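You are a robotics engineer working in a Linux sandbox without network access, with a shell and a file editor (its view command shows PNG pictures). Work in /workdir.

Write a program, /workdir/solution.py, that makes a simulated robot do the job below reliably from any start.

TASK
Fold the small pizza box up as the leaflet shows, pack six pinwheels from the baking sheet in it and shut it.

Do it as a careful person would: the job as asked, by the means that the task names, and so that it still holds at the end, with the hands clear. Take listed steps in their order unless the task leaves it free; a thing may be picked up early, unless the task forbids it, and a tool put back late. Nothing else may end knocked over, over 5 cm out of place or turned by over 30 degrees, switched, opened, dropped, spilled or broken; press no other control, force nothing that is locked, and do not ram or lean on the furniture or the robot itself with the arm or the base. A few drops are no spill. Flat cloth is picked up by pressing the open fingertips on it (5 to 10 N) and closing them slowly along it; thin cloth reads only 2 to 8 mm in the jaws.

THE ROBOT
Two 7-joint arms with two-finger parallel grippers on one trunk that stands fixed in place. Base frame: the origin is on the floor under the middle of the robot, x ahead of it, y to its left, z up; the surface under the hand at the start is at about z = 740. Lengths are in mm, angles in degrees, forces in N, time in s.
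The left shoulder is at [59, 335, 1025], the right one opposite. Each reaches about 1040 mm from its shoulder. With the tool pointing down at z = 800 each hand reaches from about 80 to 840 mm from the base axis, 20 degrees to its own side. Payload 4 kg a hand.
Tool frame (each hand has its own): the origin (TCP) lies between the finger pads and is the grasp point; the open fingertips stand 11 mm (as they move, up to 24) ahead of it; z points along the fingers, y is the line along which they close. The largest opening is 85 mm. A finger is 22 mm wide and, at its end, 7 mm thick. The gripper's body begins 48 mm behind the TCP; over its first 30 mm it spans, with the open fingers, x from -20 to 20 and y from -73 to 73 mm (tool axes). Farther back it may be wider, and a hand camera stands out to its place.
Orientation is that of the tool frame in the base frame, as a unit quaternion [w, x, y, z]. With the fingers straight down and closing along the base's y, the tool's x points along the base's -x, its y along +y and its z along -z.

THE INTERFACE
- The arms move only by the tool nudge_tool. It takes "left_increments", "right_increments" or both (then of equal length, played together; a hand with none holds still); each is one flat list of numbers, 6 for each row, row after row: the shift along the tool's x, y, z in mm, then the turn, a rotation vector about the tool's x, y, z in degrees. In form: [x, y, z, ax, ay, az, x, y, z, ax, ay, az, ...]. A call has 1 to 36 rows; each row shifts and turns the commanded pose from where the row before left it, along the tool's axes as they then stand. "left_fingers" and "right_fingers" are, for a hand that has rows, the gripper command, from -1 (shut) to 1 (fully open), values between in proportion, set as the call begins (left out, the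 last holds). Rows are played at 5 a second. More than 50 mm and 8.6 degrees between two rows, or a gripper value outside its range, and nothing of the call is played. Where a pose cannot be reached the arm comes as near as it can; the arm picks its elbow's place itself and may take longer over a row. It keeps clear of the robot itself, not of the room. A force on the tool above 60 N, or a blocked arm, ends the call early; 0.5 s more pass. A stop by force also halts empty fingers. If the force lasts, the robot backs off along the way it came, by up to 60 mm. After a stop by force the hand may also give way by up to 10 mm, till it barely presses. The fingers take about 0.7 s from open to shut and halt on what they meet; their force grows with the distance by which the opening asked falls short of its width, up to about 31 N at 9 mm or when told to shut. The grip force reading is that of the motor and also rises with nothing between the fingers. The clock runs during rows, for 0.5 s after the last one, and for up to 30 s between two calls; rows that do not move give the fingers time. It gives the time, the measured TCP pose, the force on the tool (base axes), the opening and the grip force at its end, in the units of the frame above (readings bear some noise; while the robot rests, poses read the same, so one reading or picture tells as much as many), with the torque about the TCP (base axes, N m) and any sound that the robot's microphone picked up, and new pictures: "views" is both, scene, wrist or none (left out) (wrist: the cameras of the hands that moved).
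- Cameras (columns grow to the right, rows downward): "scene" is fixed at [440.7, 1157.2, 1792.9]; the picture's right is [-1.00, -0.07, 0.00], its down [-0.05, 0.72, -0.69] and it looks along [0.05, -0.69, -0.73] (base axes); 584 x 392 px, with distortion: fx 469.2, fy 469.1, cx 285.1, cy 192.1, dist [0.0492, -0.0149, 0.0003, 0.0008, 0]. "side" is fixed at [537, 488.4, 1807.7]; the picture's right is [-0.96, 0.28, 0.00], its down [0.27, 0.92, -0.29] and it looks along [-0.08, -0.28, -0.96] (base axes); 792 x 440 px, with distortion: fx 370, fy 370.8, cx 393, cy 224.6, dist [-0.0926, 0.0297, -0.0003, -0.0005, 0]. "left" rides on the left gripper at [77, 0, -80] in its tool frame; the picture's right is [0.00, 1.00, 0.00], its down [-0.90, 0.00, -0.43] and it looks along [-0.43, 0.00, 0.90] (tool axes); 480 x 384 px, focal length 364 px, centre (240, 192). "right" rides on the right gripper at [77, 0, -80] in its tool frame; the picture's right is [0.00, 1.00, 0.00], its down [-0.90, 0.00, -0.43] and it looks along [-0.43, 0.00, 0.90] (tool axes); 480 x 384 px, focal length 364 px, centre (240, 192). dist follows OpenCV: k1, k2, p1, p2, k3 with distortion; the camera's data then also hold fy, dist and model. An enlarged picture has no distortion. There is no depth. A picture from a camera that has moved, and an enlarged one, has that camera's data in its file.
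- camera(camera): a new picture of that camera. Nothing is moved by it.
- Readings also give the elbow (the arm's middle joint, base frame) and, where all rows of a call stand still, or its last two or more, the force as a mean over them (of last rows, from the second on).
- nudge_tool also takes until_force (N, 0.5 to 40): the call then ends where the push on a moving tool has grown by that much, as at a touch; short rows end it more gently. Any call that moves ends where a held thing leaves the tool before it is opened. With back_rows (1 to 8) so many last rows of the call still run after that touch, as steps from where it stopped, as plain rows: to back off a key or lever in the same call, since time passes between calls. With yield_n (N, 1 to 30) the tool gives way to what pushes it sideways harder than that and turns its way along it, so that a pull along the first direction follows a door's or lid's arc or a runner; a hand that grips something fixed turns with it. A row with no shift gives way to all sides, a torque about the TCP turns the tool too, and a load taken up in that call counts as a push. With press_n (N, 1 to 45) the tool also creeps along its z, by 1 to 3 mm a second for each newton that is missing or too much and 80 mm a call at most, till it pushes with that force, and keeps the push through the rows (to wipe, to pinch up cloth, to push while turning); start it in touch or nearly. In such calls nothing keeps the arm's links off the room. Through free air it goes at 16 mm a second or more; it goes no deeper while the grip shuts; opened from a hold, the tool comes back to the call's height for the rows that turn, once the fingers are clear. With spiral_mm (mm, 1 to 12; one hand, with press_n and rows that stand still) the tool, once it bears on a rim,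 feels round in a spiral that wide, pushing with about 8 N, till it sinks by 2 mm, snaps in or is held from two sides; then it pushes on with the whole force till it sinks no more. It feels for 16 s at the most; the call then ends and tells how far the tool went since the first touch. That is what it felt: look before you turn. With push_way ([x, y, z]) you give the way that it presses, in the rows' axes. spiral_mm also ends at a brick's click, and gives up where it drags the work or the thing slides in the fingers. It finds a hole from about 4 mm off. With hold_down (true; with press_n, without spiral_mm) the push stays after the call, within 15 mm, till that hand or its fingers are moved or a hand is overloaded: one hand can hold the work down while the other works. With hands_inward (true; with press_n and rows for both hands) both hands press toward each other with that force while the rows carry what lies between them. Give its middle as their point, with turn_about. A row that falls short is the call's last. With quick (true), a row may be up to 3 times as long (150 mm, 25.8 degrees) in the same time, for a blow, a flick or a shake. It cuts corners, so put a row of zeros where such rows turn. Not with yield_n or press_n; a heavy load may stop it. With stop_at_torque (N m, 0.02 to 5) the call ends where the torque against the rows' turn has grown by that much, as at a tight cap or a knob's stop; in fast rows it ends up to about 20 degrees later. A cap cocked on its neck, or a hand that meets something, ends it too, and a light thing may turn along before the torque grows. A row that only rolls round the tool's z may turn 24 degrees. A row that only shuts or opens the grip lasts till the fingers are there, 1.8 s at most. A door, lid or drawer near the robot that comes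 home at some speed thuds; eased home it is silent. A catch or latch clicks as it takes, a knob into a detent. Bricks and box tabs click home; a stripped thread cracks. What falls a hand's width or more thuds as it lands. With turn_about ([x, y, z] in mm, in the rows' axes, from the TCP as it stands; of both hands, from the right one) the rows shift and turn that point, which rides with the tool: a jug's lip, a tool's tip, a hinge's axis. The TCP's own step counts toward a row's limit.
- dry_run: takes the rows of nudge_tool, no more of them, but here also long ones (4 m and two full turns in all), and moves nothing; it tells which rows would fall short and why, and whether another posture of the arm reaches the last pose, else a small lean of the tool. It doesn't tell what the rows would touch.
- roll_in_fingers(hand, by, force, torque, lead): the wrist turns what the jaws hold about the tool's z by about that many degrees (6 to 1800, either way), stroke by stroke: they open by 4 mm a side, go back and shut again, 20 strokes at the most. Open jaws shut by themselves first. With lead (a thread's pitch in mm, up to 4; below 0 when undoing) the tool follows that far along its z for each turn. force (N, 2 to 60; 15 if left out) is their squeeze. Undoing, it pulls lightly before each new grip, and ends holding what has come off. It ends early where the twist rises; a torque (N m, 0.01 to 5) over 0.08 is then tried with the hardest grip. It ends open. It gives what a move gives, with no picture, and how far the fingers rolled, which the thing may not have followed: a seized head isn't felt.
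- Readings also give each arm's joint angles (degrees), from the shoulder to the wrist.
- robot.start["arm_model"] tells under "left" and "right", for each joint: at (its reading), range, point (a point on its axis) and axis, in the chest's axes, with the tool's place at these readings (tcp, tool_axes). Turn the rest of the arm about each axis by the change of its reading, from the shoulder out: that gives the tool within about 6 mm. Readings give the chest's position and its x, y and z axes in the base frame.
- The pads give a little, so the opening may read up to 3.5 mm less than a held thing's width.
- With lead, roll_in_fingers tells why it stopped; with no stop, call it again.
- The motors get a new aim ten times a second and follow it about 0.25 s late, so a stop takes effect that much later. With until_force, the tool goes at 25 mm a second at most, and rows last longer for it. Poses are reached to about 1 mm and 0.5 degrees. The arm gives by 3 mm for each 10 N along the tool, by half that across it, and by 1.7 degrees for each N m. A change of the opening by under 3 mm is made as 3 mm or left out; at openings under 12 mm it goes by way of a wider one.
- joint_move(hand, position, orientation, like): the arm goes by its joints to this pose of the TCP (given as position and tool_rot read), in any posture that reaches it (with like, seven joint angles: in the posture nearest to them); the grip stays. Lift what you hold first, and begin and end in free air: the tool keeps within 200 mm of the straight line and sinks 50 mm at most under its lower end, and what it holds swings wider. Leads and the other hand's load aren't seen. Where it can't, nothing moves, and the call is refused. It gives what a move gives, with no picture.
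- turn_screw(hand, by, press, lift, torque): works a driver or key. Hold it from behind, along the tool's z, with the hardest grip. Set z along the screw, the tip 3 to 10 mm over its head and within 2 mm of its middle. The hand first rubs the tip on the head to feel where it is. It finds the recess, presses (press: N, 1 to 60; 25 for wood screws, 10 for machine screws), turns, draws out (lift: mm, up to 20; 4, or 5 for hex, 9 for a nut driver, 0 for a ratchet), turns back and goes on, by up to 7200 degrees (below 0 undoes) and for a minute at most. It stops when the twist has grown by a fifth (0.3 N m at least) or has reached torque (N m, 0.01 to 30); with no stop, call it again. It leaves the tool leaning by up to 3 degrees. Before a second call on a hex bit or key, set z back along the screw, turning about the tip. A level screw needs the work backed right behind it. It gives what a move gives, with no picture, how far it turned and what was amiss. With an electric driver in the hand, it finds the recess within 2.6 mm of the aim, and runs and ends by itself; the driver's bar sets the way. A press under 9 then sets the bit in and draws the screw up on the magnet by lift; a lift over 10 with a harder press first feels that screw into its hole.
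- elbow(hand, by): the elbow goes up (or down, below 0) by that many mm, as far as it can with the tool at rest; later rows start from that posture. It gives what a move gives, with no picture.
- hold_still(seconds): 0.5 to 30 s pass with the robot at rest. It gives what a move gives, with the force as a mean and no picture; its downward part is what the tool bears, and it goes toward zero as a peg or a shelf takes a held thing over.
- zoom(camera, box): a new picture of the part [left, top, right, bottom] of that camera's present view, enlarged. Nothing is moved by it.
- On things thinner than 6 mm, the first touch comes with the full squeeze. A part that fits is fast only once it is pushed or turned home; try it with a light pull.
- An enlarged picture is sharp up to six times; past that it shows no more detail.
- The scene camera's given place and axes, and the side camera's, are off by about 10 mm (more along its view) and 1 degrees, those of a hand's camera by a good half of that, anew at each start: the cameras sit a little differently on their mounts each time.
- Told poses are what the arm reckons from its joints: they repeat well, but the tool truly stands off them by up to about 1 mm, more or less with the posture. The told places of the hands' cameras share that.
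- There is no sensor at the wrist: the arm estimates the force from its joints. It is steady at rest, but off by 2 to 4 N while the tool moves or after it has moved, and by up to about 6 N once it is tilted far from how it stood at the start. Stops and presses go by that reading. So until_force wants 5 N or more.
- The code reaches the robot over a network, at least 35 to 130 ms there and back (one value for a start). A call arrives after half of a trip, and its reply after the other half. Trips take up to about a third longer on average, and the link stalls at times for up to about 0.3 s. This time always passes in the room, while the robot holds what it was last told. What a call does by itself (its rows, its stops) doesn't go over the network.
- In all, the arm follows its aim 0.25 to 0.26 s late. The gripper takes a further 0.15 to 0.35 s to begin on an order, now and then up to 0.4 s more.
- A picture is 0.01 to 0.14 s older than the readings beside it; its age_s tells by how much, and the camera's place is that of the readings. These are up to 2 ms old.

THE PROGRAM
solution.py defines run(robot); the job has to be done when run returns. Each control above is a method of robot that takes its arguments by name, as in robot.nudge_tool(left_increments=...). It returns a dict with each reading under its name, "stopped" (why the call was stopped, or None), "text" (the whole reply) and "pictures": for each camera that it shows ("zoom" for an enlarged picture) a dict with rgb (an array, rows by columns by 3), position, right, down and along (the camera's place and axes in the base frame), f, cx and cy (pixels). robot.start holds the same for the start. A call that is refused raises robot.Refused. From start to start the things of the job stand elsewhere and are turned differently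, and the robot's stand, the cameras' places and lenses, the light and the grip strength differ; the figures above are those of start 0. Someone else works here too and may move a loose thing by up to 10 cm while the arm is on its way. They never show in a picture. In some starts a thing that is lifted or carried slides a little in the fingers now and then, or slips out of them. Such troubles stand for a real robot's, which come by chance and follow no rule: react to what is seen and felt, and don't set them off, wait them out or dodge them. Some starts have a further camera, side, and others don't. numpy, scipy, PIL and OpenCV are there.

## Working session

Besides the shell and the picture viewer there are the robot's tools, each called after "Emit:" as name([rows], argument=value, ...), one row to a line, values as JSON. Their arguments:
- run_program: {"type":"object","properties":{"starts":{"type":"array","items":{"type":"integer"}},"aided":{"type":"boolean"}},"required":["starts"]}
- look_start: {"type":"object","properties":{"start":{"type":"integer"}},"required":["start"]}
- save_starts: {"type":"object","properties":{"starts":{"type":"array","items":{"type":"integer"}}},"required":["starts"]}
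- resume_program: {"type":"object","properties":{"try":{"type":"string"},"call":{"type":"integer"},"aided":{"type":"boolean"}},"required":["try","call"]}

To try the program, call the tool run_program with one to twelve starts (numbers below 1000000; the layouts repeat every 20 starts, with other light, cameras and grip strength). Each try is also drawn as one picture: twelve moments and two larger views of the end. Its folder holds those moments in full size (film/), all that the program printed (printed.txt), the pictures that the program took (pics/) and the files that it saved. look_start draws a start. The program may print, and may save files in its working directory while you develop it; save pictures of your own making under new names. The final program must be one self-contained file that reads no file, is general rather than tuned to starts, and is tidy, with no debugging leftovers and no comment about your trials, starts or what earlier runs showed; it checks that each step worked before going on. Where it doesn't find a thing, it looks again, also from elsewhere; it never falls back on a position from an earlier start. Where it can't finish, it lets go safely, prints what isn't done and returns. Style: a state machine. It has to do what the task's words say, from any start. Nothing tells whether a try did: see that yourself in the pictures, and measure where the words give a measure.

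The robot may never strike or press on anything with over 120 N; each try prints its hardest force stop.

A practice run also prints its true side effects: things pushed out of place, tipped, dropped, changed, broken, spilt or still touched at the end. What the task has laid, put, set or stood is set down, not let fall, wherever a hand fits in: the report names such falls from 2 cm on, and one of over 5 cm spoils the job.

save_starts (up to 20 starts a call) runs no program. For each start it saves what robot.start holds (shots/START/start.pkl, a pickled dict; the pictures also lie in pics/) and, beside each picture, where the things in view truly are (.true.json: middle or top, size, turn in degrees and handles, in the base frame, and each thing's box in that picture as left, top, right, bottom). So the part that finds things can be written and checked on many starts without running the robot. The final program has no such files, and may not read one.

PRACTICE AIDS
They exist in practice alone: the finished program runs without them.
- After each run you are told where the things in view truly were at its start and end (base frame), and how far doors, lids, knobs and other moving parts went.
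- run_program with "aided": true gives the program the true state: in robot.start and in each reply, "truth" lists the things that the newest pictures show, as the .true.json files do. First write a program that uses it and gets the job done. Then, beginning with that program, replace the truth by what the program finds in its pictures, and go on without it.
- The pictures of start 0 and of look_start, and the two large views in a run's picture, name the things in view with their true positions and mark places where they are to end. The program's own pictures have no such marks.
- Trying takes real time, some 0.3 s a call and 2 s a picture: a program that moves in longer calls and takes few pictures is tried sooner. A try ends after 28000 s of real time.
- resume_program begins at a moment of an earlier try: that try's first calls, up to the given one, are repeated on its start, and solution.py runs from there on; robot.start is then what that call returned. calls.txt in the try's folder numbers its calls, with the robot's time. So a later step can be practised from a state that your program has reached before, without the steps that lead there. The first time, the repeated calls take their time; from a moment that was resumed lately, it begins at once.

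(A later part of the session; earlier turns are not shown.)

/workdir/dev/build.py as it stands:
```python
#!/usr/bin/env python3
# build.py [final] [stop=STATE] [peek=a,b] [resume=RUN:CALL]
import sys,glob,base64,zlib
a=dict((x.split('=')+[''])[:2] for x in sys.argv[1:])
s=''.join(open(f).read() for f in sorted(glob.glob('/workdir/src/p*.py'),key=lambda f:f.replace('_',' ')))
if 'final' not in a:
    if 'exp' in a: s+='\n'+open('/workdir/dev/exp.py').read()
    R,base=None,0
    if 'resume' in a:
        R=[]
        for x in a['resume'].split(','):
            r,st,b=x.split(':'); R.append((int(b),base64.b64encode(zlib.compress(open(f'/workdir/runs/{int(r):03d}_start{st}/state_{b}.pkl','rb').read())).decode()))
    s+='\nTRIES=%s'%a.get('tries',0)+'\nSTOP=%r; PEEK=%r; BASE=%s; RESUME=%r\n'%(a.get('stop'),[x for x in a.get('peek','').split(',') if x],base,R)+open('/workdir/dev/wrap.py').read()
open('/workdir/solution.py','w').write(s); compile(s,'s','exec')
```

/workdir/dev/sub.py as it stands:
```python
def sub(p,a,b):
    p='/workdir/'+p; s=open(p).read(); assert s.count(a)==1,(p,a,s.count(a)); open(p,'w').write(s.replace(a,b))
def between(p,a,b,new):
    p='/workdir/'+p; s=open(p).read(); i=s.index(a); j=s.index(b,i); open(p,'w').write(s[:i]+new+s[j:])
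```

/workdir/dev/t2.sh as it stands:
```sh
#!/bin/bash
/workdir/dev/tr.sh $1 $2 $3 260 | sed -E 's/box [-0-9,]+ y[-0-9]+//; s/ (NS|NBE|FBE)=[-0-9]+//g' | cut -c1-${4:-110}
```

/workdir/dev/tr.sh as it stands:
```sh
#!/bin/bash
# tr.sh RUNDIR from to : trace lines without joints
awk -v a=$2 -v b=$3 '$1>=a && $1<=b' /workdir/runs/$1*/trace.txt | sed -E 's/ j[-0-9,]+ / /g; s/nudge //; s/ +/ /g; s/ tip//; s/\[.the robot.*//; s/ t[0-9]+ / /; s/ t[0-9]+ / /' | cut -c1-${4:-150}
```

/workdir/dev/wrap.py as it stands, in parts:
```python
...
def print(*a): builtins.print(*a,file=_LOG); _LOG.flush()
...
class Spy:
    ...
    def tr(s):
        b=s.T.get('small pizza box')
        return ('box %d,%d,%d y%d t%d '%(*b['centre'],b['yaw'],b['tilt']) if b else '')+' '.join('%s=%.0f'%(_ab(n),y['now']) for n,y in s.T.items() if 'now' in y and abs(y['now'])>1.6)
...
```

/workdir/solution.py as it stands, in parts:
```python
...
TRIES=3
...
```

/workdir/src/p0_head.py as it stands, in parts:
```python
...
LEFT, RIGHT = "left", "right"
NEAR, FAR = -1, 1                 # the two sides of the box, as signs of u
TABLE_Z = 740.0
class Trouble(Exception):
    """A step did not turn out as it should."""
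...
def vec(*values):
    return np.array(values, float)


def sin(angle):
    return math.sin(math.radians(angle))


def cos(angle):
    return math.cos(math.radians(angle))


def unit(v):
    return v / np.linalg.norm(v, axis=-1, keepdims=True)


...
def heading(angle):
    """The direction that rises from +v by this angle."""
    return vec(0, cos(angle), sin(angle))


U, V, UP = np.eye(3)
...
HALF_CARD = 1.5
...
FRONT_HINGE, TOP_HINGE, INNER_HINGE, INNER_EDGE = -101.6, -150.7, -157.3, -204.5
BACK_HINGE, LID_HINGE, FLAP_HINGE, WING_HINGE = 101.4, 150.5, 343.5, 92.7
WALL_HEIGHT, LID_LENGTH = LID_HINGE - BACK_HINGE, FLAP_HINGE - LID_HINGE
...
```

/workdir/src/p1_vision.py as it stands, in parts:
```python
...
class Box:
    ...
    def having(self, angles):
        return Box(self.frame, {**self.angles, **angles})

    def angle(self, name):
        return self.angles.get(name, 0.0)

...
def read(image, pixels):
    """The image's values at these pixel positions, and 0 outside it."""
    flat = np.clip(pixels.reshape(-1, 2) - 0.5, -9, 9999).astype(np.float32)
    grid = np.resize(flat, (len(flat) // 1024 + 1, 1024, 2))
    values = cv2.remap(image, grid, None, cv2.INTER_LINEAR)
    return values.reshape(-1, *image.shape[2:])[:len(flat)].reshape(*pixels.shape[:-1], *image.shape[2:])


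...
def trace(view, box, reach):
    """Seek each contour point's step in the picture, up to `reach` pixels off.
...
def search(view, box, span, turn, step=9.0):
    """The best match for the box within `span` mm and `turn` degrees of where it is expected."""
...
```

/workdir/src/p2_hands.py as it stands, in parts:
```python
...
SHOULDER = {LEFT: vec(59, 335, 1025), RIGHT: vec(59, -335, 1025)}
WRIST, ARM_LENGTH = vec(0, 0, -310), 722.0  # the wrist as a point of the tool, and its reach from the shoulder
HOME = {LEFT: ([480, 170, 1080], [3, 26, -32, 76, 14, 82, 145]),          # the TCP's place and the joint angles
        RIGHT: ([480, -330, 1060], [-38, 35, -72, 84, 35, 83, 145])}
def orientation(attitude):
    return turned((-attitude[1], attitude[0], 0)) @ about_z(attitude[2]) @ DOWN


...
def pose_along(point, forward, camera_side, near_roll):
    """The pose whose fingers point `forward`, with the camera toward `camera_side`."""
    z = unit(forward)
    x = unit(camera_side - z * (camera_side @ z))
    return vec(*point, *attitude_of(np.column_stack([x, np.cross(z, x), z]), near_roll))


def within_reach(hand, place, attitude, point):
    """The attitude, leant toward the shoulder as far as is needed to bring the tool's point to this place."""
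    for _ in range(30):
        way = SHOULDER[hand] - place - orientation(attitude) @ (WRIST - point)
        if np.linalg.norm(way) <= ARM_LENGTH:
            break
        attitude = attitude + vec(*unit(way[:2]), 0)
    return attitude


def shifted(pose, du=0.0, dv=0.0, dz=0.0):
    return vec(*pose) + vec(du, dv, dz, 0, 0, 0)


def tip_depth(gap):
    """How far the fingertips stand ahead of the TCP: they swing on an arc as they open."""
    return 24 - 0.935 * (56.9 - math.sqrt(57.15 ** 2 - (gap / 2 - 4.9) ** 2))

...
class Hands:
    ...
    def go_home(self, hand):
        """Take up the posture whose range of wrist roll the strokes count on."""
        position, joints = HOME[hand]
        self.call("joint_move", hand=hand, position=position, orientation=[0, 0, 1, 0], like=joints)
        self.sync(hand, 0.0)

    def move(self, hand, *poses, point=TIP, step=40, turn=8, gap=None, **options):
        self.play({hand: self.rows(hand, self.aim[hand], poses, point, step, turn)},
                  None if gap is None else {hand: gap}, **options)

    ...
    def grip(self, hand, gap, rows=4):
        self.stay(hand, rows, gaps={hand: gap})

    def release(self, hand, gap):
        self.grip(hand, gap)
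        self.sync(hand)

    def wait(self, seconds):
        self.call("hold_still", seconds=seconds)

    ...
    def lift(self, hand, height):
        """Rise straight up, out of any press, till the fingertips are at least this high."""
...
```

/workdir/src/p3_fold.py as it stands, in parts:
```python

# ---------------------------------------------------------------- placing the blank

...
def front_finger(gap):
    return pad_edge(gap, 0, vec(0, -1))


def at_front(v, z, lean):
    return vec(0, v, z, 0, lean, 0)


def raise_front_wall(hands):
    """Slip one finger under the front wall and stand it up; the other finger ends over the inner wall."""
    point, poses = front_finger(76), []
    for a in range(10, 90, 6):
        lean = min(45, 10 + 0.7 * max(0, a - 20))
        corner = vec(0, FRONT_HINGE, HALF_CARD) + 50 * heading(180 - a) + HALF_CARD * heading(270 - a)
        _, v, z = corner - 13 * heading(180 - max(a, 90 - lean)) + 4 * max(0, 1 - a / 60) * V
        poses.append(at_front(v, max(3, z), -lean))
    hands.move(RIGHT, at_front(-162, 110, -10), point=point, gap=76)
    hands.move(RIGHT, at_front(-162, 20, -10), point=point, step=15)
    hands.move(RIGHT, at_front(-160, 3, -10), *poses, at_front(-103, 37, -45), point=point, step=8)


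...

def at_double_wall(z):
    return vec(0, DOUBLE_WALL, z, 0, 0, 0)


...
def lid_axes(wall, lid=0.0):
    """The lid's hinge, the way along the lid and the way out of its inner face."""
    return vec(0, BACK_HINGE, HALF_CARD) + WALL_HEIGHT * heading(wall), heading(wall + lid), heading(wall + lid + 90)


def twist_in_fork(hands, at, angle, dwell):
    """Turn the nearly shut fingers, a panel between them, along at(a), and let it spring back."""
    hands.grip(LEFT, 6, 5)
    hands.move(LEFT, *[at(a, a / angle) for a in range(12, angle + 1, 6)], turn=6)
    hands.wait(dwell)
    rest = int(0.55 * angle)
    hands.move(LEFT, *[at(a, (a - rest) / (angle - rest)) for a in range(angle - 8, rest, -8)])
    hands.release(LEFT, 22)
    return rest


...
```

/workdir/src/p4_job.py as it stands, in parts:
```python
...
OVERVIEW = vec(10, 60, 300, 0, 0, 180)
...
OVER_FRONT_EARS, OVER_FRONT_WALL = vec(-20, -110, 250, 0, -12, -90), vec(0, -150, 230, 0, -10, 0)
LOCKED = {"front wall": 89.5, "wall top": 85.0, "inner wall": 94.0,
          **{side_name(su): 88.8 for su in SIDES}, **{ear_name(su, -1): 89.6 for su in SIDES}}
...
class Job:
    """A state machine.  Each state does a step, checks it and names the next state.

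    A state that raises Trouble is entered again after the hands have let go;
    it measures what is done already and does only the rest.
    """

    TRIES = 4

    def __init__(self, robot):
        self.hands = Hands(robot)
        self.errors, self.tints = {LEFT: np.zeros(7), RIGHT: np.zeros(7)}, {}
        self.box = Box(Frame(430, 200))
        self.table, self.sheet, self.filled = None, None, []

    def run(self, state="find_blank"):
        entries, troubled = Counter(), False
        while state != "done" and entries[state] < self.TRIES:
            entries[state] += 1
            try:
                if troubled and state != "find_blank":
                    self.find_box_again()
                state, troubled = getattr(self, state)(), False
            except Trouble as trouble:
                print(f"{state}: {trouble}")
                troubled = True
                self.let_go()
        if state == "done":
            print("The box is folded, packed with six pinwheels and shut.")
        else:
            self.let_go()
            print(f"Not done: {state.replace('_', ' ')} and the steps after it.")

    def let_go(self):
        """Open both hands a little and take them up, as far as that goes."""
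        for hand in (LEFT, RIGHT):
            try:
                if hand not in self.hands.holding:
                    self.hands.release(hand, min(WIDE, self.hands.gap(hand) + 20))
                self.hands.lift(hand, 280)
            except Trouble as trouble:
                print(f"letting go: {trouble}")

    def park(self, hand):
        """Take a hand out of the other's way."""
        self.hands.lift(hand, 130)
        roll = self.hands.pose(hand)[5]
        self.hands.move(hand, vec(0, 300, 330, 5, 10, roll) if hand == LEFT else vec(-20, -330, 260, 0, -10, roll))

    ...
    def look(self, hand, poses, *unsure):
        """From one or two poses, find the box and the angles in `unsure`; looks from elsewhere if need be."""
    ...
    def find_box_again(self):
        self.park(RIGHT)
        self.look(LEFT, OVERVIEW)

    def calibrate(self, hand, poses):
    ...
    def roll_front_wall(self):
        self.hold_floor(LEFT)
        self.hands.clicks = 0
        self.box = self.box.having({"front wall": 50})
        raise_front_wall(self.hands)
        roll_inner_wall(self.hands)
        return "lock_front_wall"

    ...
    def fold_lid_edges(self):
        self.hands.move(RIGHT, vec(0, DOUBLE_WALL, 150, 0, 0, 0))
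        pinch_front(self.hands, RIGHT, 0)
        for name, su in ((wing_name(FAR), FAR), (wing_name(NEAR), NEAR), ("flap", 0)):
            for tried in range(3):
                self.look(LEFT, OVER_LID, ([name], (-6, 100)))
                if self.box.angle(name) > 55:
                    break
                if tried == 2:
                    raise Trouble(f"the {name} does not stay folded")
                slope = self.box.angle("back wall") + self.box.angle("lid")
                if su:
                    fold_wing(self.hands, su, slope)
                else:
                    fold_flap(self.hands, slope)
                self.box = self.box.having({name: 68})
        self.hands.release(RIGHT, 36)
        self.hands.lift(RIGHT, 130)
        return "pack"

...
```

```bash
cd /workdir && cp -r src /tmp/src_072 && python3 - <<'E'
exec(open('dev/sub.py').read())
# A
between('src/p3_fold.py','def raise_front_wall','def at_double_wall','''def raise_front_wall(hands, wall):
    """Slip one finger under the front wall, now at this angle, and stand it up.

    The other finger ends over the inner wall.
    """
    point, sprung_back = front_finger(76), wall > 35

    def under(a):
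        lean = 45 if sprung_back else min(45, 10 + 0.7 * max(0, a - 20))
        corner = vec(0, FRONT_HINGE, HALF_CARD) + 50 * heading(180 - a) + HALF_CARD * heading(270 - a)
        _, v, z = corner - 13 * heading(180 - max(a, 90 - lean)) + 4 * max(0, 1 - a / 60) * V
        return at_front(v, max(3, z), -lean)

    first, before = (40, at_front(-150, 22, -45)) if sprung_back else (10, at_front(-161, 3, -10))
    hands.move(RIGHT, shifted(before, dz=107), point=point, gap=76)
    hands.move(RIGHT, shifted(before, dz=17), point=point, step=15)
    hands.move(RIGHT, before, *map(under, range(first, 90, 6)), at_front(-103, 37, -45), point=point, step=8)


def roll_inner_wall(hands):
    """With one finger before the front wall, lay the other's tip on the inner wall and roll it in over the ears."""
    hands.move(RIGHT, at_front(-104, 39, -66), point=front_finger(76), turn=4)
    for gap in (66, 56, 46, 36):
        hands.move(RIGHT, *[at_front(-104.5, 39, -66)] * 3, point=front_finger(gap), gap=gap)
    hands.move(RIGHT, *[at_front(-104, z, lean) for z, lean in ((37, -45), (35, -29), (31, -21), (27, -11), (25, 0))],
               point=front_finger(36), step=3, turn=3)
    hands.grip(RIGHT, 27, 3)


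def pinch_inner_wall(hands):
    """The tabs catch on the floor: pinch both walls and rock the hand, so that the pad lifts them over."""
    def at(z, lean):
        return at_front(-103.5 - 0.016 * (52 - z) * max(lean, 0), z, lean)

    gap = 27
    for z in (23, 15, 11):
        hands.move(RIGHT, at(z, 0), at(z, 12), point=front_finger(gap), step=4, turn=2, contact=True)
        hands.grip(RIGHT, 0)
        for lean in (12, 8, 4, 0, -4):
            hands.move(RIGHT, at(z, lean), point=front_finger(hands.gap(RIGHT)), turn=1.5, contact=True)
            if lean < 12 and hands.gap(RIGHT) < 11:
                hands.release(RIGHT, 22)
                return
        gap = min(29, hands.gap(RIGHT) + 7)
        hands.release(RIGHT, gap)
    raise Trouble("the inner wall did not go down")


''')
sub('src/p4_job.py','''        self.box = self.box.having({"front wall": 50})
        raise_front_wall(self.hands)
        roll_inner_wall(self.hands)
''','''        raise_front_wall(self.hands, self.box.angle("front wall"))
        self.box = self.box.having(SPRUNG_BACK)
        roll_inner_wall(self.hands)
        pinch_inner_wall(self.hands)
''')
sub('src/p4_job.py','''LOCKED = {''','''SPRUNG_BACK = {"front wall": 51.0, "wall top": 57.0, "inner wall": 50.0}
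LOCKED = {''')
# B
between('src/p2_hands.py','def within_reach','def shifted','''def within_reach(hand, place, attitude, point):
    """The attitude, leant as far as is needed to bring the tool's point to this place with an easy posture.

    High over the table the wrist also keeps out from the shoulder, or the elbow would tip over it.
    """
    for _ in range(30):
        way = SHOULDER[hand] - place - orientation(attitude) @ (WRIST - point)
        if np.linalg.norm(way) > ARM_LENGTH:
            attitude = attitude + vec(*unit(way[:2]), 0)
        elif place[2] > TABLE_Z + 240 and np.linalg.norm(way + UPPER_ARM * UP) < 375:
            attitude = attitude - vec(*unit(way[:2]), 0)
        else:
            break
    return attitude


''')
sub('src/p2_hands.py','''HOME = {''','''UPPER_ARM = 421.0
HOME = {''')
sub('src/p4_job.py','''        self.park(RIGHT)
        self.look(LEFT, OVERVIEW)
''','''        for hand in (RIGHT, LEFT):
            with suppress(Trouble):
                self.hands.go_home(hand)
        self.look(LEFT, OVERVIEW)
''')
sub('src/p4_job.py','self.hands.lift(hand, 280)','self.hands.lift(hand, 320)')
# C
between('src/p3_fold.py','def twist_in_fork','# ------','''def twist_in_fork(hands, at, first, last, dwell):
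    """Turn the nearly shut fingers, a panel between them, along at(angle, share of the way), and let it spring back."""
    hands.grip(LEFT, 6, 5)
    hands.move(LEFT, *[at(a, (a - first) / (last - first)) for a in range(last, first + 6, -6)][::-1], turn=6)
    hands.wait(dwell)
    rest = int(0.55 * last)
    hands.move(LEFT, *[at(a, (a - rest) / (last - rest)) for a in range(last - 8, rest, -8)])
    hands.release(LEFT, 22)
    return rest


def fold_wing(hands, su, slope, angle):
    """Fold a wing, now at `angle`, of the open lid, which rests at this slope."""
    roll, first = 180 if su == FAR else 0, max(0, round(angle))

    def at(a, lifted, along=150, out=22):
        hinge, length, face = lid_axes(slope + 11 * min(1, 3 * lifted))
        wing, tilt = su * cos(a) * U + sin(a) * face, 0.375 * a
        point = hinge + su * WING_HINGE * U + along * length + out * wing
        return pose_along(point, -cos(tilt) * length - sin(tilt) * wing, wing, roll - su * a)

    start = at(first, 0, 250, 27)
    hands.move(LEFT, vec(*start[:2], 300, 0, 30, start[5]), start, gap=70)
    hands.move(LEFT, at(first, 0, 155), step=20)
    end = at(twist_in_fork(hands, at, first, 126, 5), 0, 210, 67)
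    hands.move(LEFT, end, vec(*end[:2], 300, 0, 30, end[5]))


def fold_flap(hands, slope, angle):
    """Fold the flap, now at `angle`, of the open lid, which rests at this slope."""
    first = max(0, round(angle))

    def at(a, lowered, out=11):
        hinge, length, face = lid_axes(slope - 5 * min(1, 1.3 * lowered))
        flap = cos(a) * length + sin(a) * face
        return pose_along(hinge + LID_LENGTH * length + out * flap, -flap, U, 180)

    start = at(max(first, 10), 0, 80)
    hands.move(LEFT, vec(*start[:2], 300, 0, 30, 180), start, gap=70)
    hands.move(LEFT, at(max(first, 10), 0, 16), step=20)
    hands.move(LEFT, at(twist_in_fork(hands, at, first, 120, 5), 0, 110))


''')
sub('src/p4_job.py','if self.box.angle(name) > 55:','if self.box.angle(name) > 58 - 4 * tried:')
sub('src/p4_job.py','fold_wing(self.hands, su, slope)','fold_wing(self.hands, su, slope, self.box.angle(name))')
sub('src/p4_job.py','fold_flap(self.hands, slope)','fold_flap(self.hands, slope, self.box.angle(name))')
sub('src/p4_job.py','''                troubled = True
                self.let_go()
''','''                state, troubled = self.AFTER_TROUBLE.get(state, state), True
                self.let_go()
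''')
sub('src/p4_job.py','''    TRIES = 4
''','''    TRIES = 4
    AFTER_TROUBLE = {"roll_front_wall": "lift_front_wall"}
''')
E
grep -n "==" runs/072_start36/log.txt | sed -n 7,8p; dev/t2.sh 072_start36 202 222 130; python3 dev/build.py tries=3 stop=fold_back_ears resume=72:33:192,72:36:201
```

```text
27:== roll_front_wall call 201 t399 real581
31:== roll_front_wall call 227 t451 real662
202 r 0.4 -122.8 106.7 F -3 -1 -1 g76.0 f0 e1  FS=83 IW=4 WT=56 FW=17 FFE=80 NFE=79 
203 r 0.4 -122.8 16.9 F -2 -0 0 g76.0 f0 e1  IW=4 WT=56 FW=17 FS=83 FFE=80 NFE=79 
204 r 0.7 -71.9 56.7 F -3 -4 -1 g77.2 f2 e3  IW=4 WT=55 FW=82 FS=80 FFE=88 NFE=89 
205 r 1.2 -81.2 68.5 F -2 -3 -6 g77.2 f2 e2  IW=4 WT=54 FW=83 FS=80 FFE=88 NFE=89 
206 r 0.7 -86.4 65.5 F -3 -3 -6 g67.1 f2 e2  WT=53 IW=4 FW=83 FS=80 FFE=88 NFE=88 
207 r 0.7 -90.2 62.0 F -4 -6 -6 g56.9 f2 e1  WT=53 IW=4 FW=84 FS=80 FFE=88 NFE=89 
208 r 0.7 -94.2 57.6 F -3 -4 -5 g46.8 f2 e2  WT=53 IW=4 FW=83 FS=80 FFE=88 NFE=89 
209 r 0.6 -97.4 53.5 F -3 -3 -5 g36.7 f2 e2  WT=53 IW=4 FW=83 FS=80 FFE=88 NFE=89 
210 r 0.6 -84.8 30.2 F -2 1 8 g40.2 f5 e7  WT=99 IW=26 FW=91 FS=91 FFE=93 NFE=93 
211 r 1.0 -87.3 27.4 F -3 -6 9 g30.8 f10 e4  WT=98 IW=36 FW=91 FS=91 FFE=92 NFE=92 
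212 r 0.2 -94.2 22.8 F 0 -0 -0 g26.9 f6 e3  WT=98 IW=58 FW=90 FS=91 FFE=90 NFE=90 ['stopped in row 8 (right hand): the held thing 
213 r 0.2 -93.6 23.2 F 1 1 5 g28.1 f2 e4  WT=98 IW=55 FW=90 FS=91 FFE=90 NFE=90 
214 r 0.1 -94.6 23.3 F 0 -2 7 g26.1 f20 e4  WT=97 IW=60 FW=90 FS=91 FFE=90 NFE=90 
215 r 0.1 -94.7 23.4 F 2 -0 6 g25.7 f20 e4  WT=96 IW=61 FW=90 FS=91 FFE=90 NFE=90 
216 r 0.3 -93.9 24.2 F -0 -3 7 g23.0 f19 e3  WT=96 IW=61 FW=90 FS=91 FFE=90 NFE=90 
217 r 0.3 -93.5 24.9 F 0 -3 3 g20.7 f18 e3  WT=96 IW=61 FW=90 FS=91 FFE=90 NFE=90 
218 r 0.1 -93.8 25.4 F 0 -3 4 g18.7 f16 e2  WT=96 IW=63 FW=90 FS=90 FFE=90 NFE=90 
219 r 0.1 -94.5 25.7 F 1 -1 5 g17.9 f21 e2  WT=96 IW=64 FW=89 FS=90 FFE=90 NFE=90 
220 l 27.3 20.0 51.6 F 1 -1 -1 g0.0 f17 e17  WT=95 IW=64 FW=89 FFE=90 NFE=90 FS=90 
221 l 28.2 21.2 278.2 F 1 -0 0 g0.0 f18 e2  WT=95 IW=65 FW=89 FFE=90 NFE=90 FS=90 
222 r -0.3 -93.8 27.0 F -1 1 1 g38.2 f1 e3  WT=86 IW=50 FW=87 FFE=89 NFE=89 FS=89 
```

Emit:
resume_program(try="072_start36", call=201, aided=true)

```text
start 36: the program ran to its end; ended at 541 s after 63 calls; force stops 0; side effects: pizzabox is still touched; picture: runs/073_start36/film.png
truly, at the start (base frame, mm): small pizza box middle [397.0, 259.0, 741.0], turned 13.0 degrees; pinwheel middle [541.0, -100.0, 755.0], turned 34.0 degrees; small pizza box inside top [396.0, 261.0, 743.0], turned 13.0 degrees; pinwheel middle [434.0, -69.0, 755.0], turned -49.0 degrees; pinwheel middle [501.0, -30.0, 755.0], turned -105.0 degrees; pinwheel middle [514.0, -208.0, 755.0], turned -52.0 degrees; pinwheel middle [474.0, -138.0, 755.0], turned -160.0 degrees; pinwheel middle [581.0, -169.0, 755.0], turned -171.0 degrees; small pizza box right front ear middle [543.0, 163.0, 741.0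], turned to -0.0 degrees (shut 90.0, open 0.0); small pizza box right side middle [515.0, 287.0, 741.0], turned to 0.0 degrees (shut 90.0, open 0.0); small pizza box front wall middle [425.0, 136.0, 741.0], turned to -0.0 degrees (shut 90.0, open 0.0); small pizza box wall top middle [431.0, 109.0, 741.0], turned to -0.0 degrees (shut 90.0, open 0.0); pizza box leaflet middle [711.0, 352.0, 873.0], turned -90.0 degrees; small pizza box inner wall middle [438.0, 83.0, 741.0], turned to 0.0 degrees (shut 90.0, open 0.0); small pizza box right back ear middle [486.0, 409.0, 741.0], turned to 0.0 degrees (shut 90.0, open 0.0); small pizza box back wall middle [368.0, 382.0, 741.0], turned to -0.0 degrees (shut 90.0, open 0.0)
truly, at the end (base frame, mm): small pizza box middle [422.0, 258.0, 741.0], turned 1.0 degrees; pinwheel middle [541.0, -100.0, 755.0], turned 34.0 degrees; small pizza box inside top [422.0, 260.0, 743.0], turned 1.0 degrees; pinwheel middle [434.0, -69.0, 755.0], turned -49.0 degrees; pinwheel middle [501.0, -30.0, 755.0], turned -105.0 degrees; pinwheel middle [514.0, -208.0, 755.0], turned -52.0 degrees; pinwheel middle [474.0, -138.0, 755.0], turned -160.0 degrees; pinwheel middle [581.0, -169.0, 755.0], turned -171.0 degrees; small pizza box wall top middle [424.0, 160.0, 791.0], turned to 90.0 degrees (shut 90.0, open 0.0); small pizza box right side middle [519.0, 260.0, 766.0], turned to 89.3 degrees (shut 90.0, open 0.0); small pizza box inner wall middle [424.0, 164.0, 766.0], turned to 89.2 degrees (shut 90.0, open 0.0); small pizza box front wall middle [424.0, 157.0, 766.0], turned to 89.4 degrees (shut 90.0, open 0.0); small pizza box back wall middle [420.0, 385.0, 741.0], turned to 0.0 degrees (shut 90.0, open 0.0); small pizza box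 left front ear middle [356.0, 159.0, 766.0], turned to 89.6 degrees (shut 90.0, open 0.0); small pizza box right front ear middle [492.0, 161.0, 766.0], turned to 89.6 degrees (shut 90.0, open 0.0); small pizza box right back ear middle [517.0, 386.0, 766.0], turned to -0.7 degrees (shut 90.0, open 0.0)
truly, parts that move: small pizza box right front ear turns from 90 (shut) to 0 (open) degrees: -0 at the start, -12.1 to 137.2 on the way, 89.6 at the end; small pizza box right side turns from 90 (shut) to 0 (open) degrees: 0 at the start, 0 to 140.3 on the way, 89.3 at the end; small pizza box front wall turns from 90 (shut) to 0 (open) degrees: -0 at the start, -0.1 to 91 on the way, 89.4 at the end; small pizza box wall top turns from 90 (shut) to 0 (open) degrees: -0 at the start, -0 to 98.7 on the way, 90 at the end; small pizza box inner wall turns from 90 (shut) to 0 (open) degrees: 0 at the start, 0 to 107.9 on the way, 89.2 at the end; small pizza box right back ear turns from 90 (shut) to 0 (open) degrees: 0 at the start, -12.1 to 0 on the way, -0.7 at the end; small pizza box back wall turns from 90 (shut) to 0 (open) degrees: -0 at the start, -0 to -0 on the way, 0 at the end; small pizza box left front ear turns from 90 (shut) to 0 (open) degrees: -0 at the start, -13.9 to 136 on the way, 89.6 at the end
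```

```bash
cd /workdir && cat runs/073_start36/log.txt; dev/t2.sh 073_start36 210 270 110 | sed -E 's/ (FFE|NFE|FS)=[0-9]+//g'
```

```text
== roll_front_wall call 201 t0 real508
roll_front_wall: the right hand did not get where it was sent
 v0 c219 l 0.75 0.44 421.0 257.4 1.5 d(1 -1 -1) IW=49/4
== lift_front_wall call 219 t452 real568
 v2 c230 r 0.79 0.51 420.3 257.9 1.4 d(-1 -0 0) FW=53/50 WT=13/? IW=48/4
== roll_front_wall call 230 t474 real594
== lock_front_wall call 254 t524 real671
  heard 257 click, click
== fold_back_ears call 264 t541 real697
The box is folded, packed with six pinwheels and shut.
end call 264 t541 real697
210 r 1.1 -80.2 39.0 F -2 3 19 g46.4 f8 e16  WT=90 IW=13 FW=91 
211 l 26.9 19.7 51.2 F 2 -1 0 g0.0 f17 e17  IW=10 WT=95 FW=86 
212 l 27.8 20.5 319.5 F 1 -1 -0 g0.0 f17 e1  IW=10 WT=95 FW=85 
213 r 1.1 -83.8 28.2 F -1 -1 0 g85.0 f0 e11  IW=4 WT=56 FW=54 
214 r 2.3 -84.7 315.4 F -1 0 -0 g85.0 f0 e5  IW=4 WT=56 FW=50 
215 joint r 43.9 -585.1 295.9 F -2 2 1 g85.0 f0 e503  IW=4 WT=56 FW=50 
216 joint l 56.0 -84.8 316.4 F 2 1 0 g0.0 f17 e119  IW=4 WT=56 FW=50 
217 l 11.0 60.4 299.2 F 2 -1 1 g84.6 f0 e1  IW=4 WT=56 
218 l 11.1 60.2 299.2 F 2 -1 1 g84.6 f0 e1  IW=4 WT=56 
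219 camer  IW=4 WT=56 
220 r -19.0 -329.2 260.0 F -1 1 -1 g85.0 f0 e1  IW=4 WT=56 
221 l 32.1 19.3 132.5 F 1 -1 1 g0.0 f17 e2  IW=4 WT=56 FW=50 
222 l 31.0 19.3 12.6 F 1 -3 1 g0.0 f17 e1  FW=50 IW=4 
223 l 31.6 19.2 8.4 F 1 -2 3 g0.0 f17 e17  FW=50 IW=4 
224 l 31.6 19.0 7.2 F -5 -0 40 g0.0 f12 e2  FW=50 IW=4 
225 r -19.7 -110.1 250.2 F -2 2 -2 g85.0 f0 e0  FW=50 IW=4 
226 r -19.5 -109.7 250.1 F -2 3 -2 g85.0 f0 e0  FW=50 IW=4 
227 camer  FW=50 IW=4 
228 r 1.5 -149.8 230.2 F -1 1 -0 g85.0 f0 e2  FW=50 IW=4 
229 r 1.5 -149.8 230.4 F -1 1 -0 g85.0 f0 e2  FW=50 IW=4 
230 camer  FW=50 IW=4 
231 r 2.6 -115.6 149.8 F -4 -1 -3 g76.4 f0 e3  IW=4 WT=56 FW=50 
232 r 1.8 -116.0 58.6 F -2 1 -2 g76.4 f0 e2  IW=4 WT=56 FW=50 
233 r 2.2 -69.7 58.0 F -5 -2 -1 g77.2 f2 e2  IW=4 WT=55 FW=86 
234 r 2.5 -80.2 69.3 F -4 -2 -5 g77.2 f1 e2  IW=4 WT=55 FW=85 
235 r 2.5 -85.9 65.6 F -3 -2 -5 g66.7 f2 e3  WT=55 IW=4 FW=84 
236 r 2.5 -90.0 62.4 F -2 -2 -6 g56.9 f2 e3  WT=55 IW=4 FW=84 
237 r 2.3 -93.9 56.9 F -4 -3 -5 g46.8 f1 e3  WT=55 IW=4 FW=84 
238 r 2.2 -96.6 53.6 F -5 -4 -4 g36.3 f1 e3  WT=55 IW=4 FW=85 
239 r 2.6 -84.5 30.9 F -3 -5 9 g39.4 f6 e8  WT=99 IW=26 FW=91 
240 r 2.9 -87.9 29.8 F -1 -8 9 g29.2 f5 e7  WT=98 IW=35 FW=91 
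241 r 1.5 -93.4 23.5 F -2 1 4 g28.5 f2 e5  WT=98 IW=55 FW=90 
242 r 1.4 -94.3 23.9 F -2 -2 5 g25.7 f20 e5  WT=97 IW=60 FW=90 
243 r 1.4 -94.3 23.9 F -3 -1 4 g25.7 f20 e5  WT=97 IW=60 FW=90 
244 r 1.4 -93.7 24.7 F -3 -3 4 g22.6 f19 e4  WT=96 IW=60 FW=90 
245 r 1.8 -93.1 25.2 F -2 -2 3 g20.3 f18 e4  WT=96 IW=61 FW=90 
246 r 1.7 -93.5 25.9 F -4 -1 2 g18.7 f15 e3  WT=96 IW=62 FW=90 
247 r 1.6 -94.3 26.3 F -1 -1 3 g17.9 f13 e3  WT=96 IW=63 FW=89 
248 r 2.1 -91.9 29.0 F -2 3 4 g25.7 f2 e6  WT=93 IW=50 FW=88 
249 r 0.4 -93.9 13.0 F 0 4 7 g30.0 f11 e4  IW=68 FW=90 WT=92 
250 r 0.2 -95.4 13.7 F 0 1 7 g26.1 f17 e3  IW=86 FW=90 WT=79 
251 r 0.2 -95.6 13.7 F -2 -1 10 g25.7 f17 e2  IW=86 FW=90 WT=79 
252 r 0.5 -96.8 13.3 F -1 -5 8 g19.5 f18 e2  IW=101 FW=90 WT=71 
253 r 0.5 -98.7 12.6 F -2 -6 7 g10.9 f13 e3  IW=108 FW=90 WT=72 
254 r 0.6 -98.8 12.4 F -1 0 -1 g21.4 f0 e4  IW=101 FW=90 WT=78 
255 r -0.4 -96.4 9.0 F 0 -1 1 g21.4 f0 e4  IW=101 FW=90 WT=78 
256 r -0.8 -97.4 4.4 F -1 -1 1 g21.4 f0 e4  IW=101 FW=90 WT=78 
257 r -0.3 -98.2 5.0 F -1 -3 2 g9.8 f21 e3  IW=101 FW=90 WT=79 ['heard: click, click']
258 r -0.8 -96.9 4.0 F -1 -1 -0 g22.2 f0 e5  IW=100 FW=90 WT=80 
259 r 0.5 -98.6 75.8 F -0 1 0 g22.2 f0 e1  WT=80 IW=100 FW=90 
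260 r -0.2 -98.6 75.1 F -1 1 -2 g0.0 f15 e0  WT=80 IW=100 FW=90 
261 r 0.4 -97.9 59.1 F -0 1 1 g0.0 f15 e1  WT=80 IW=100 FW=90 
262 r 0.2 -97.1 51.9 F -3 -3 20 g0.0 f11 e7  WT=83 IW=96 FW=90 
263 r 0.1 -96.8 51.1 F -6 -8 34 g0.0 f11 e8  WT=90 IW=89 FW=91 
264 r -0.1 -97.7 90.2 F -0 1 1 g0.0 f16 e29  WT=90 IW=89 FW=89 
```

```bash
cd /workdir && dev/t2.sh 073_start36 202 210 130; grep -E "^(209|210) " runs/073_start36/trace.txt | cut -c1-330;  grep -E "^(209|210) " runs/072_start36/trace.txt | cut -c1-330; for d in runs/07[12]_*; do n=$(grep -m1 "== roll_front" $d/log.txt | awk '{print $4}'); echo -n "$(basename $d) "; dev/t2.sh $(basename $d) $((n+9)) $((n+9)) 110; done
```

```text
202 r 0.7 -121.7 106.8 F -3 -0 -0 g76.0 f0 e1  FS=83 IW=4 WT=56 FW=17 FFE=80 NFE=79 
203 r -0.1 -121.2 16.6 F -1 1 -0 g76.0 f0 e1  FW=10 IW=4 WT=58 FS=83 FFE=80 NFE=79 
204 r 0.6 -70.9 57.5 F -4 -5 -3 g80.0 f1 e2  IW=4 WT=56 FW=86 FS=81 FFE=94 NFE=94 
205 r 0.6 -80.9 69.7 F -4 -2 -2 g79.6 f1 e1  IW=4 WT=56 FW=80 FS=81 FFE=88 NFE=87 
206 r 0.4 -85.8 67.3 F -4 -1 -0 g69.4 f1 e1  IW=4 WT=56 FW=81 FS=81 FFE=88 NFE=88 
207 r 0.6 -90.2 62.6 F -3 -3 -1 g59.7 f0 e1  WT=56 IW=4 FW=80 FS=81 FFE=88 NFE=88 
208 r 0.3 -93.7 59.6 F -5 -2 -1 g49.1 f0 e1  WT=56 IW=4 FW=80 FS=81 FFE=88 NFE=87 
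209 r 0.6 -96.9 55.0 F -5 -4 -2 g40.6 f0 e1  WT=56 IW=4 FW=79 FS=81 FFE=87 NFE=87 
210 r 1.1 -80.2 39.0 F -2 3 19 g46.4 f8 e16  WT=90 IW=13 FW=91 FS=92 FFE=103 NFE=104 
209 nudge t414 r tip 0.6 -96.9 55.0 F -5 -4 -2 g40.6 f0 e1 j-8,77,-53,110,69,-15,106  box 420,254,741 y2 t0 WT=56 IW=4 FW=79 FS=81 FFE=87 NFE=87 
210 nudge t420 r tip 1.1 -80.2 39.0 F -2 3 19 g46.4 f8 e16 j34,64,-49,63,46,70,102  box 420,254,741 y2 t0 WT=90 IW=13 FW=91 FS=92 FFE=103 NFE=104 
209 nudge t416 r tip 0.6 -97.4 53.5 F -3 -3 -5 g36.7 f2 e2 j-8,77,-53,110,70,-15,106  box 420,254,741 y2 t0 WT=53 IW=4 FW=83 FS=80 FFE=88 NFE=89 
210 nudge t422 r tip 0.6 -84.8 30.2 F -2 1 8 g40.2 f5 e7 j34,65,-49,64,47,70,101  box 420,254,741 y2 t0 WT=99 IW=26 FW=91 FS=91 FFE=93 NFE=93 
071_start11 219 r 1.3 -85.9 30.4 F -1 -4 13 g38.4 f6 e7  WT=99 IW=27 FW=91 FS=91 FFE=93 NFE=93 
071_start3 210 r 0.2 -84.3 30.3 F -0 1 9 g37.2 f3 e7  WT=99 IW=28 FW=91 FS=91 FFE=91 NFE=92 
072_start21 210 r 0.9 -84.9 30.0 F 0 -2 10 g38.2 f5 e6  WT=99 IW=29 FW=91 FS=91 FFE=94 NFE=94 
072_start30 228 r -0.3 -85.2 28.6 F -1 -1 7 g38.2 f4 e5  WT=99 IW=33 FW=91 FS=91 NFE=93 FFE=93 
072_start33 201 r -0.1 -85.3 30.0 F -3 -3 12 g39.1 f5 e6  WT=99 IW=29 FW=91 FS=91 NFE=93 FFE=93 
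072_start34 231 r 0.4 -85.4 27.6 F -2 -1 7 g36.4 f1 e4  WT=99 IW=27 FW=91 FS=91 NFE=93 FFE=93 
072_start36 210 r 0.6 -84.8 30.2 F -2 1 8 g40.2 f5 e7  WT=99 IW=26 FW=91 FS=91 FFE=93 NFE=93 
072_start37 207 r 0.4 -84.9 31.4 F -1 -4 10 g38.9 f6 e8  WT=99 IW=26 FW=91 FS=91 FFE=94 NFE=94 
072_start38 201 r 0.4 -84.3 34.5 F -4 -2 15 g40.7 f9 e11  WT=84 IW=35 FW=91 FS=92 FFE=99 NFE=99 
072_start39 207 r 0.7 -85.3 30.6 F -3 -3 13 g38.5 f6 e7  WT=99 IW=28 FW=91 FS=92 FFE=94 NFE=94 
```

```bash
cd /workdir && python3 - <<'E'
import re,glob
for d in sorted(glob.glob('runs/06[6-9]_*')+glob.glob('runs/07*')):
    try: log=open(d+'/log.txt').read(); tr={int(l.split()[0]):l for l in open(d+'/trace.txt')}
    except: continue
    for m in re.finditer(r'== roll_front_wall call (\d+)',log):
        n=int(m.group(1))
        def g(k,names):
            l=tr.get(n+k,'')
            o=[]
            for x in names:
                r=re.search(r' %s=?(-?[\d.]+)'%x,l); o.append(x+(r.group(1) if r else '?'))
            return ' '.join(o)
        print(d[5:].replace('start',''),g(1,['FW','WT','FFE','FS']),'|',g(2,['FW']),'|',g(3,['g','FW','FFE']),'|',g(8,['g','FW','WT']),'|',g(9,['g','e','WT','IW','FFE']))
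E
```

```text
067_0 FW17 WT56 FFE78 FS83 | FW10 | g77.3 FW82 FFE88 | g36.5 FW82 WT54 | g38.4 e5 WT99 IW30 FFE93
067_12 FW17 WT55 FFE79 FS83 | FW17 | g77.3 FW82 FFE89 | g37.2 FW84 WT53 | g36.3 e3 WT98 IW30 FFE92
067_6 FW17 WT55 FFE80 FS84 | FW17 | g76.8 FW84 FFE91 | g37.2 FW85 WT52 | g39.3 e7 WT98 IW28 FFE90
068_0 FW19 WT55 FFE78 FS82 | FW19 | g76.8 FW84 FFE89 | g36.0 FW84 WT48 | g38.9 e7 WT99 IW27 FFE94
068_15 FW19 WT57 FFE79 FS82 | FW19 | g76.7 FW85 FFE92 | g36.7 FW85 WT52 | g38.9 e6 WT99 IW30 FFE93
068_2 FW17 WT54 FFE79 FS83 | FW9 | g79.2 FW89 FFE98 | g38.2 FW85 WT53 | g40.7 e10 WT93 IW24 FFE96
068_6 FW16 WT60 FFE80 FS84 | FW10 | g77.7 FW90 FFE97 | g37.2 FW86 WT54 | g39.9 e7 WT99 IW27 FFE94
069_1 FW? WT57 FFE78 FS84 | FW? | g76.4 FW? FFE78 | g36.5 FW? WT30 | g36.5 e1 WT30 IW? FFE78
069_1 FW? WT30 FFE78 FS84 | FW? | g76.4 FW? FFE78 | g36.5 FW? WT28 | g36.5 e1 WT28 IW? FFE78
069_4 FW16 WT55 FFE78 FS83 | FW10 | g78.4 FW84 FFE92 | g37.8 FW78 WT56 | g41.7 e17 WT90 IW14 FFE103
069_4 FW? WT55 FFE? FS84 | FW51 | g0.0 FW51 FFE82 | g76.8 FW86 WT52 | g76.8 e2 WT51 IW4 FFE89
069_5 FW17 WT57 FFE80 FS84 | FW17 | g76.8 FW86 FFE92 | g36.4 FW85 WT53 | g39.2 e7 WT99 IW28 FFE93
069_8 FW18 WT57 FFE80 FS83 | FW18 | g76.8 FW83 FFE88 | g36.3 FW82 WT54 | g38.0 e5 WT99 IW31 FFE93
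069_9 FW16 WT58 FFE79 FS84 | FW16 | g77.7 FW82 FFE88 | g36.3 FW82 WT56 | g39.6 e10 WT85 IW36 FFE98
071_11 FW17 WT57 FFE79 FS83 | FW17 | g76.8 FW85 FFE92 | g36.5 FW84 WT55 | g38.4 e7 WT99 IW27 FFE93
071_3 FW19 WT55 FFE79 FS82 | FW19 | g76.8 FW85 FFE92 | g36.0 FW84 WT51 | g37.2 e7 WT99 IW28 FFE91
072_21 FW18 WT56 FFE78 FS82 | FW11 | g77.2 FW84 FFE91 | g36.3 FW83 WT54 | g38.2 e6 WT99 IW29 FFE94
072_30 FW18 WT57 FFE77 FS82 | FW18 | g76.8 FW83 FFE91 | g37.1 FW83 WT55 | g38.2 e5 WT99 IW33 FFE93
072_33 FW18 WT56 FFE79 FS83 | FW11 | g79.0 FW88 FFE96 | g36.9 FW85 WT53 | g39.1 e6 WT99 IW29 FFE93
072_33 FW? WT58 FFE? FS84 | FW52 | g0.0 FW52 FFE83 | g0.0 FW58 WT50 | g0.0 e1 WT50 IW72 FFE88
072_33 FW? WT54 FFE? FS84 | FW52 | g0.0 FW52 FFE82 | g0.0 FW56 WT52 | g0.0 e2 WT52 IW70 FFE89
072_34 FW16 WT58 FFE80 FS84 | FW9 | g78.5 FW89 FFE96 | g36.4 FW84 WT58 | g36.4 e4 WT99 IW27 FFE93
072_36 FW17 WT56 FFE80 FS83 | FW17 | g77.2 FW82 FFE88 | g36.7 FW83 WT53 | g40.2 e7 WT99 IW26 FFE93
072_36 FW? WT58 FFE? FS83 | FW52 | g0.0 FW52 FFE82 | g76.8 FW80 WT53 | g76.8 e4 WT52 IW35 FFE89
072_37 FW16 WT57 FFE78 FS84 | FW10 | g78.5 FW88 FFE96 | g36.0 FW83 WT53 | g38.9 e8 WT99 IW26 FFE94
072_38 FW18 WT57 FFE79 FS83 | FW18 | g77.3 FW83 FFE90 | g36.3 FW84 WT54 | g40.7 e11 WT84 IW35 FFE99
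072_39 FW18 WT56 FFE79 FS82 | FW17 | g76.8 FW84 FFE88 | g36.5 FW84 WT49 | g38.5 e7 WT99 IW28 FFE94
073_36 FW17 WT56 FFE80 FS83 | FW10 | g80.0 FW86 FFE94 | g40.6 FW79 WT56 | g46.4 e16 WT90 IW13 FFE103
073_36 FW50 WT56 FFE82 FS83 | FW50 | g77.2 FW86 FFE92 | g36.3 FW85 WT55 | g39.4 e8 WT99 IW26 FFE93
```

```bash
cd /workdir && python3 - <<'E'
exec(open('dev/sub.py').read())
sub('src/p3_fold.py','lean = 45 if sprung_back else min(45, 10 + 0.7 * max(0, a - 20))','lean = 45 if sprung_back else min(45, 28 + 0.5 * max(0, a - 20))')
sub('src/p3_fold.py','return at_front(v, max(3, z), -lean)','return at_front(v, max(4.5, z), -lean)')
sub('src/p3_fold.py','(10, at_front(-161, 3, -10))','(16, at_front(-170, 4.5, -28))')
E
cat > dev/exp.py <<'E'
def roll_inner_wall(hands):
    hands.move(RIGHT, at_front(-104, 39, -66), point=front_finger(76), turn=4)
    for gap in (66, 56, 46, 36):
        hands.move(RIGHT, *[at_front(-104.5, 39, -66)] * 3, point=front_finger(gap), gap=gap)
    for v,z,lean in ((-104.5,37,-55),(-105,35,-46),(-105.5,30,-38),(-105,26,-29),(-104,23,-17),(-104,24,0)):
        hands.move(RIGHT, at_front(v, z, lean), point=front_finger(36), step=3, turn=3, contact=True)
    hands.grip(RIGHT, 27, 3)
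E
python3 dev/build.py exp tries=1 stop=lock_front_wall resume=72:33:192,72:36:201
```

```text
(no output)
```

Emit:
resume_program(try="072_start36", call=201, aided=true)

```text
start 36: the program ran to its end; ended at 459 s after 28 calls; force stops 0; side effects: none; picture: runs/074_start36/film.png
truly, at the start (base frame, mm): small pizza box middle [397.0, 259.0, 741.0], turned 13.0 degrees; pinwheel middle [541.0, -100.0, 755.0], turned 34.0 degrees; small pizza box inside top [396.0, 261.0, 743.0], turned 13.0 degrees; pinwheel middle [434.0, -69.0, 755.0], turned -49.0 degrees; pinwheel middle [501.0, -30.0, 755.0], turned -105.0 degrees; pinwheel middle [514.0, -208.0, 755.0], turned -52.0 degrees; pinwheel middle [474.0, -138.0, 755.0], turned -160.0 degrees; pinwheel middle [581.0, -169.0, 755.0], turned -171.0 degrees; small pizza box right front ear middle [543.0, 163.0, 741.0], turned to -0.0 degrees (shut 90.0, open 0.0); small pizza box right side middle [515.0, 287.0, 741.0], turned to 0.0 degrees (shut 90.0, open 0.0); small pizza box front wall middle [425.0, 136.0, 741.0], turned to -0.0 degrees (shut 90.0, open 0.0); small pizza box wall top middle [431.0, 109.0, 741.0], turned to -0.0 degrees (shut 90.0, open 0.0); pizza box leaflet middle [711.0, 352.0, 873.0], turned -90.0 degrees; small pizza box inner wall middle [438.0, 83.0, 741.0], turned to 0.0 degrees (shut 90.0, open 0.0); small pizza box right back ear middle [486.0, 409.0, 741.0], turned to 0.0 degrees (shut 90.0, open 0.0); small pizza box back wall middle [368.0, 382.0, 741.0], turned to -0.0 degrees (shut 90.0, open 0.0)
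truly, at the end (base frame, mm): small pizza box middle [420.0, 294.0, 742.0], turned 2.0 degrees; pinwheel middle [541.0, -100.0, 755.0], turned 34.0 degrees; small pizza box inside top [420.0, 296.0, 743.0], turned 2.0 degrees; pinwheel middle [434.0, -69.0, 755.0], turned -49.0 degrees; pinwheel middle [501.0, -30.0, 755.0], turned -105.0 degrees; pinwheel middle [514.0, -208.0, 755.0], turned -52.0 degrees; pinwheel middle [474.0, -138.0, 755.0], turned -160.0 degrees; pinwheel middle [581.0, -169.0, 755.0], turned -171.0 degrees; small pizza box right side middle [521.0, 297.0, 766.0], turned to 80.5 degrees (shut 90.0, open 0.0); small pizza box inner wall middle [424.0, 149.0, 807.0], turned to 2.2 degrees (shut 90.0, open 0.0); small pizza box right back ear middle [518.0, 423.0, 766.0], turned to -0.8 degrees (shut 90.0, open 0.0); small pizza box right front ear middle [495.0, 193.0, 770.0], turned to 80.5 degrees (shut 90.0, open 0.0); small pizza box wall top middle [424.0, 160.0, 782.0], turned to 14.6 degrees (shut 90.0, open 0.0); small pizza box left side middle [320.0, 292.0, 766.0], turned to 80.1 degrees (shut 90.0, open 0.0); pizza box leaflet middle [711.0, 352.0, 873.0], turned -90.0 degrees; small pizza box back wall middle [417.0, 421.0, 742.0], turned to -0.0 degrees (shut 90.0, open 0.0)
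truly, parts that move: small pizza box right front ear turns from 90 (shut) to 0 (open) degrees: -0 at the start, -0 to 89.6 on the way, 80.5 at the end; small pizza box right side turns from 90 (shut) to 0 (open) degrees: 0 at the start, 0 to 83.4 on the way, 80.5 at the end; small pizza box front wall turns from 90 (shut) to 0 (open) degrees: -0 at the start, -0 to 90 on the way, 49.9 at the end; small pizza box wall top turns from 90 (shut) to 0 (open) degrees: -0 at the start, -3.1 to 55.6 on the way, 14.6 at the end; small pizza box inner wall turns from 90 (shut) to 0 (open) degrees: 0 at the start, -0.9 to 4.2 on the way, 2.2 at the end; small pizza box right back ear turns from 90 (shut) to 0 (open) degrees: 0 at the start, -0.8 to 0 on the way, -0.8 at the end; small pizza box back wall turns from 90 (shut) to 0 (open) degrees: -0 at the start, -0 to -0 on the way, -0 at the end; small pizza box left side turns from 90 (shut) to 0 (open) degrees: 83.3 at the start, 80.1 to 83.3 on the way, 80.1 at the end
```

```bash
cd /workdir && dev/t2.sh 074_start36 202 240 110 | sed -E 's/ (NFE)=[0-9]+//g'
```

```text
202 r 0.3 -132.0 121.1 F -3 0 -1 g76.0 f0 e0  FS=83 IW=4 WT=56 FW=17 FFE=80 
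203 r -0.3 -131.8 31.3 F -1 1 -1 g76.0 f0 e1  IW=4 WT=56 FW=17 FS=83 FFE=80 
204 r 0.3 -69.9 59.0 F -4 -5 -5 g77.2 f2 e2  IW=2 WT=10 FW=86 FS=80 FFE=89 
205 r 1.5 -80.2 71.7 F -4 -1 -5 g76.8 f1 e2  IW=2 WT=10 FW=86 FS=80 FFE=89 
206 r 1.7 -86.0 67.6 F -4 -1 -2 g66.3 f1 e2  IW=2 WT=10 FW=85 FS=80 FFE=88 
207 r 1.4 -90.1 66.5 F -3 -1 1 g58.9 f7 e4  IW=2 WT=11 FW=84 FS=80 FFE=88 
208 r 1.5 -92.0 70.8 F -5 -5 13 g51.5 f15 e12  WT=4 FW=86 FS=80 FFE=89 
209 r 1.7 -93.5 74.0 F -7 -3 24 g46.0 f17 e19  FW=88 FS=80 FFE=89 
210 l 27.0 20.1 50.6 F 2 -1 1 g0.0 f16 e18  FW=89 FS=80 FFE=89 
211 l 26.9 20.1 320.2 F 2 -1 -0 g0.0 f18 e0  WT=-3 FW=90 FFE=90 FS=80 
212 r 2.0 -92.5 74.9 F -4 1 -4 g63.2 f0 e1  IW=2 WT=11 FW=50 FFE=80 FS=80 
213 r 3.7 -88.8 300.0 F -4 1 -4 g63.2 f0 e20  IW=2 WT=15 FW=50 FFE=80 FS=80 
214 joint r 44.2 -584.7 296.5 F -1 -0 -1 g63.2 f0 e476  IW=2 FS=80 WT=15 FFE=80 FW=50 
215 joint l 57.0 -84.3 315.3 F 2 1 1 g0.0 f17 e119  IW=2 WT=15 FFE=80 FW=50 FS=80 
216 l 11.2 59.9 300.7 F 2 -1 -0 g84.6 f0 e1  IW=2 FS=80 WT=15 FFE=80 FW=50 
217 l 11.1 59.6 300.6 F 2 -1 -0 g84.6 f0 e1  IW=2 FS=80 WT=15 FFE=80 FW=50 
218 camer  IW=2 FS=80 WT=15 FFE=80 FW=50 
219 l -30.0 29.7 330.8 F 2 1 0 g84.6 f0 e1  IW=2 WT=15 FFE=80 FW=50 FS=80 
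220 l -30.0 30.0 330.4 F 2 0 0 g84.6 f0 e0  IW=2 WT=15 FFE=80 FW=50 FS=80 
221 camer  IW=2 WT=15 FFE=80 FW=50 FS=80 
222 l 40.6 79.9 350.1 F 1 -0 2 g84.6 f0 e1  FS=80 IW=2 FFE=80 WT=15 
223 l 40.6 80.0 350.1 F 1 -0 2 g84.6 f0 e1  FS=80 IW=2 FFE=80 WT=15 
224 camer  FS=80 IW=2 FFE=80 WT=15 
225 l 40.6 80.0 350.1 F 1 -0 2 g84.6 f0 e1  FS=80 IW=2 FFE=80 WT=15 
226 r 44.3 -584.4 295.6 F -1 -1 1 g83.1 f0 e1  FS=80 IW=2 FFE=80 WT=15 
227 r 43.7 -584.5 321.0 F -2 0 -1 g83.1 f0 e1  FS=80 IW=2 FFE=80 WT=15 
228 l 40.6 80.0 350.1 F 1 -0 1 g84.6 f0 e0  FS=80 IW=2 FFE=80 WT=15 
229 r 43.7 -584.3 320.3 F -2 0 -1 g83.1 f0 e1  FS=80 IW=2 FFE=80 WT=15 
```

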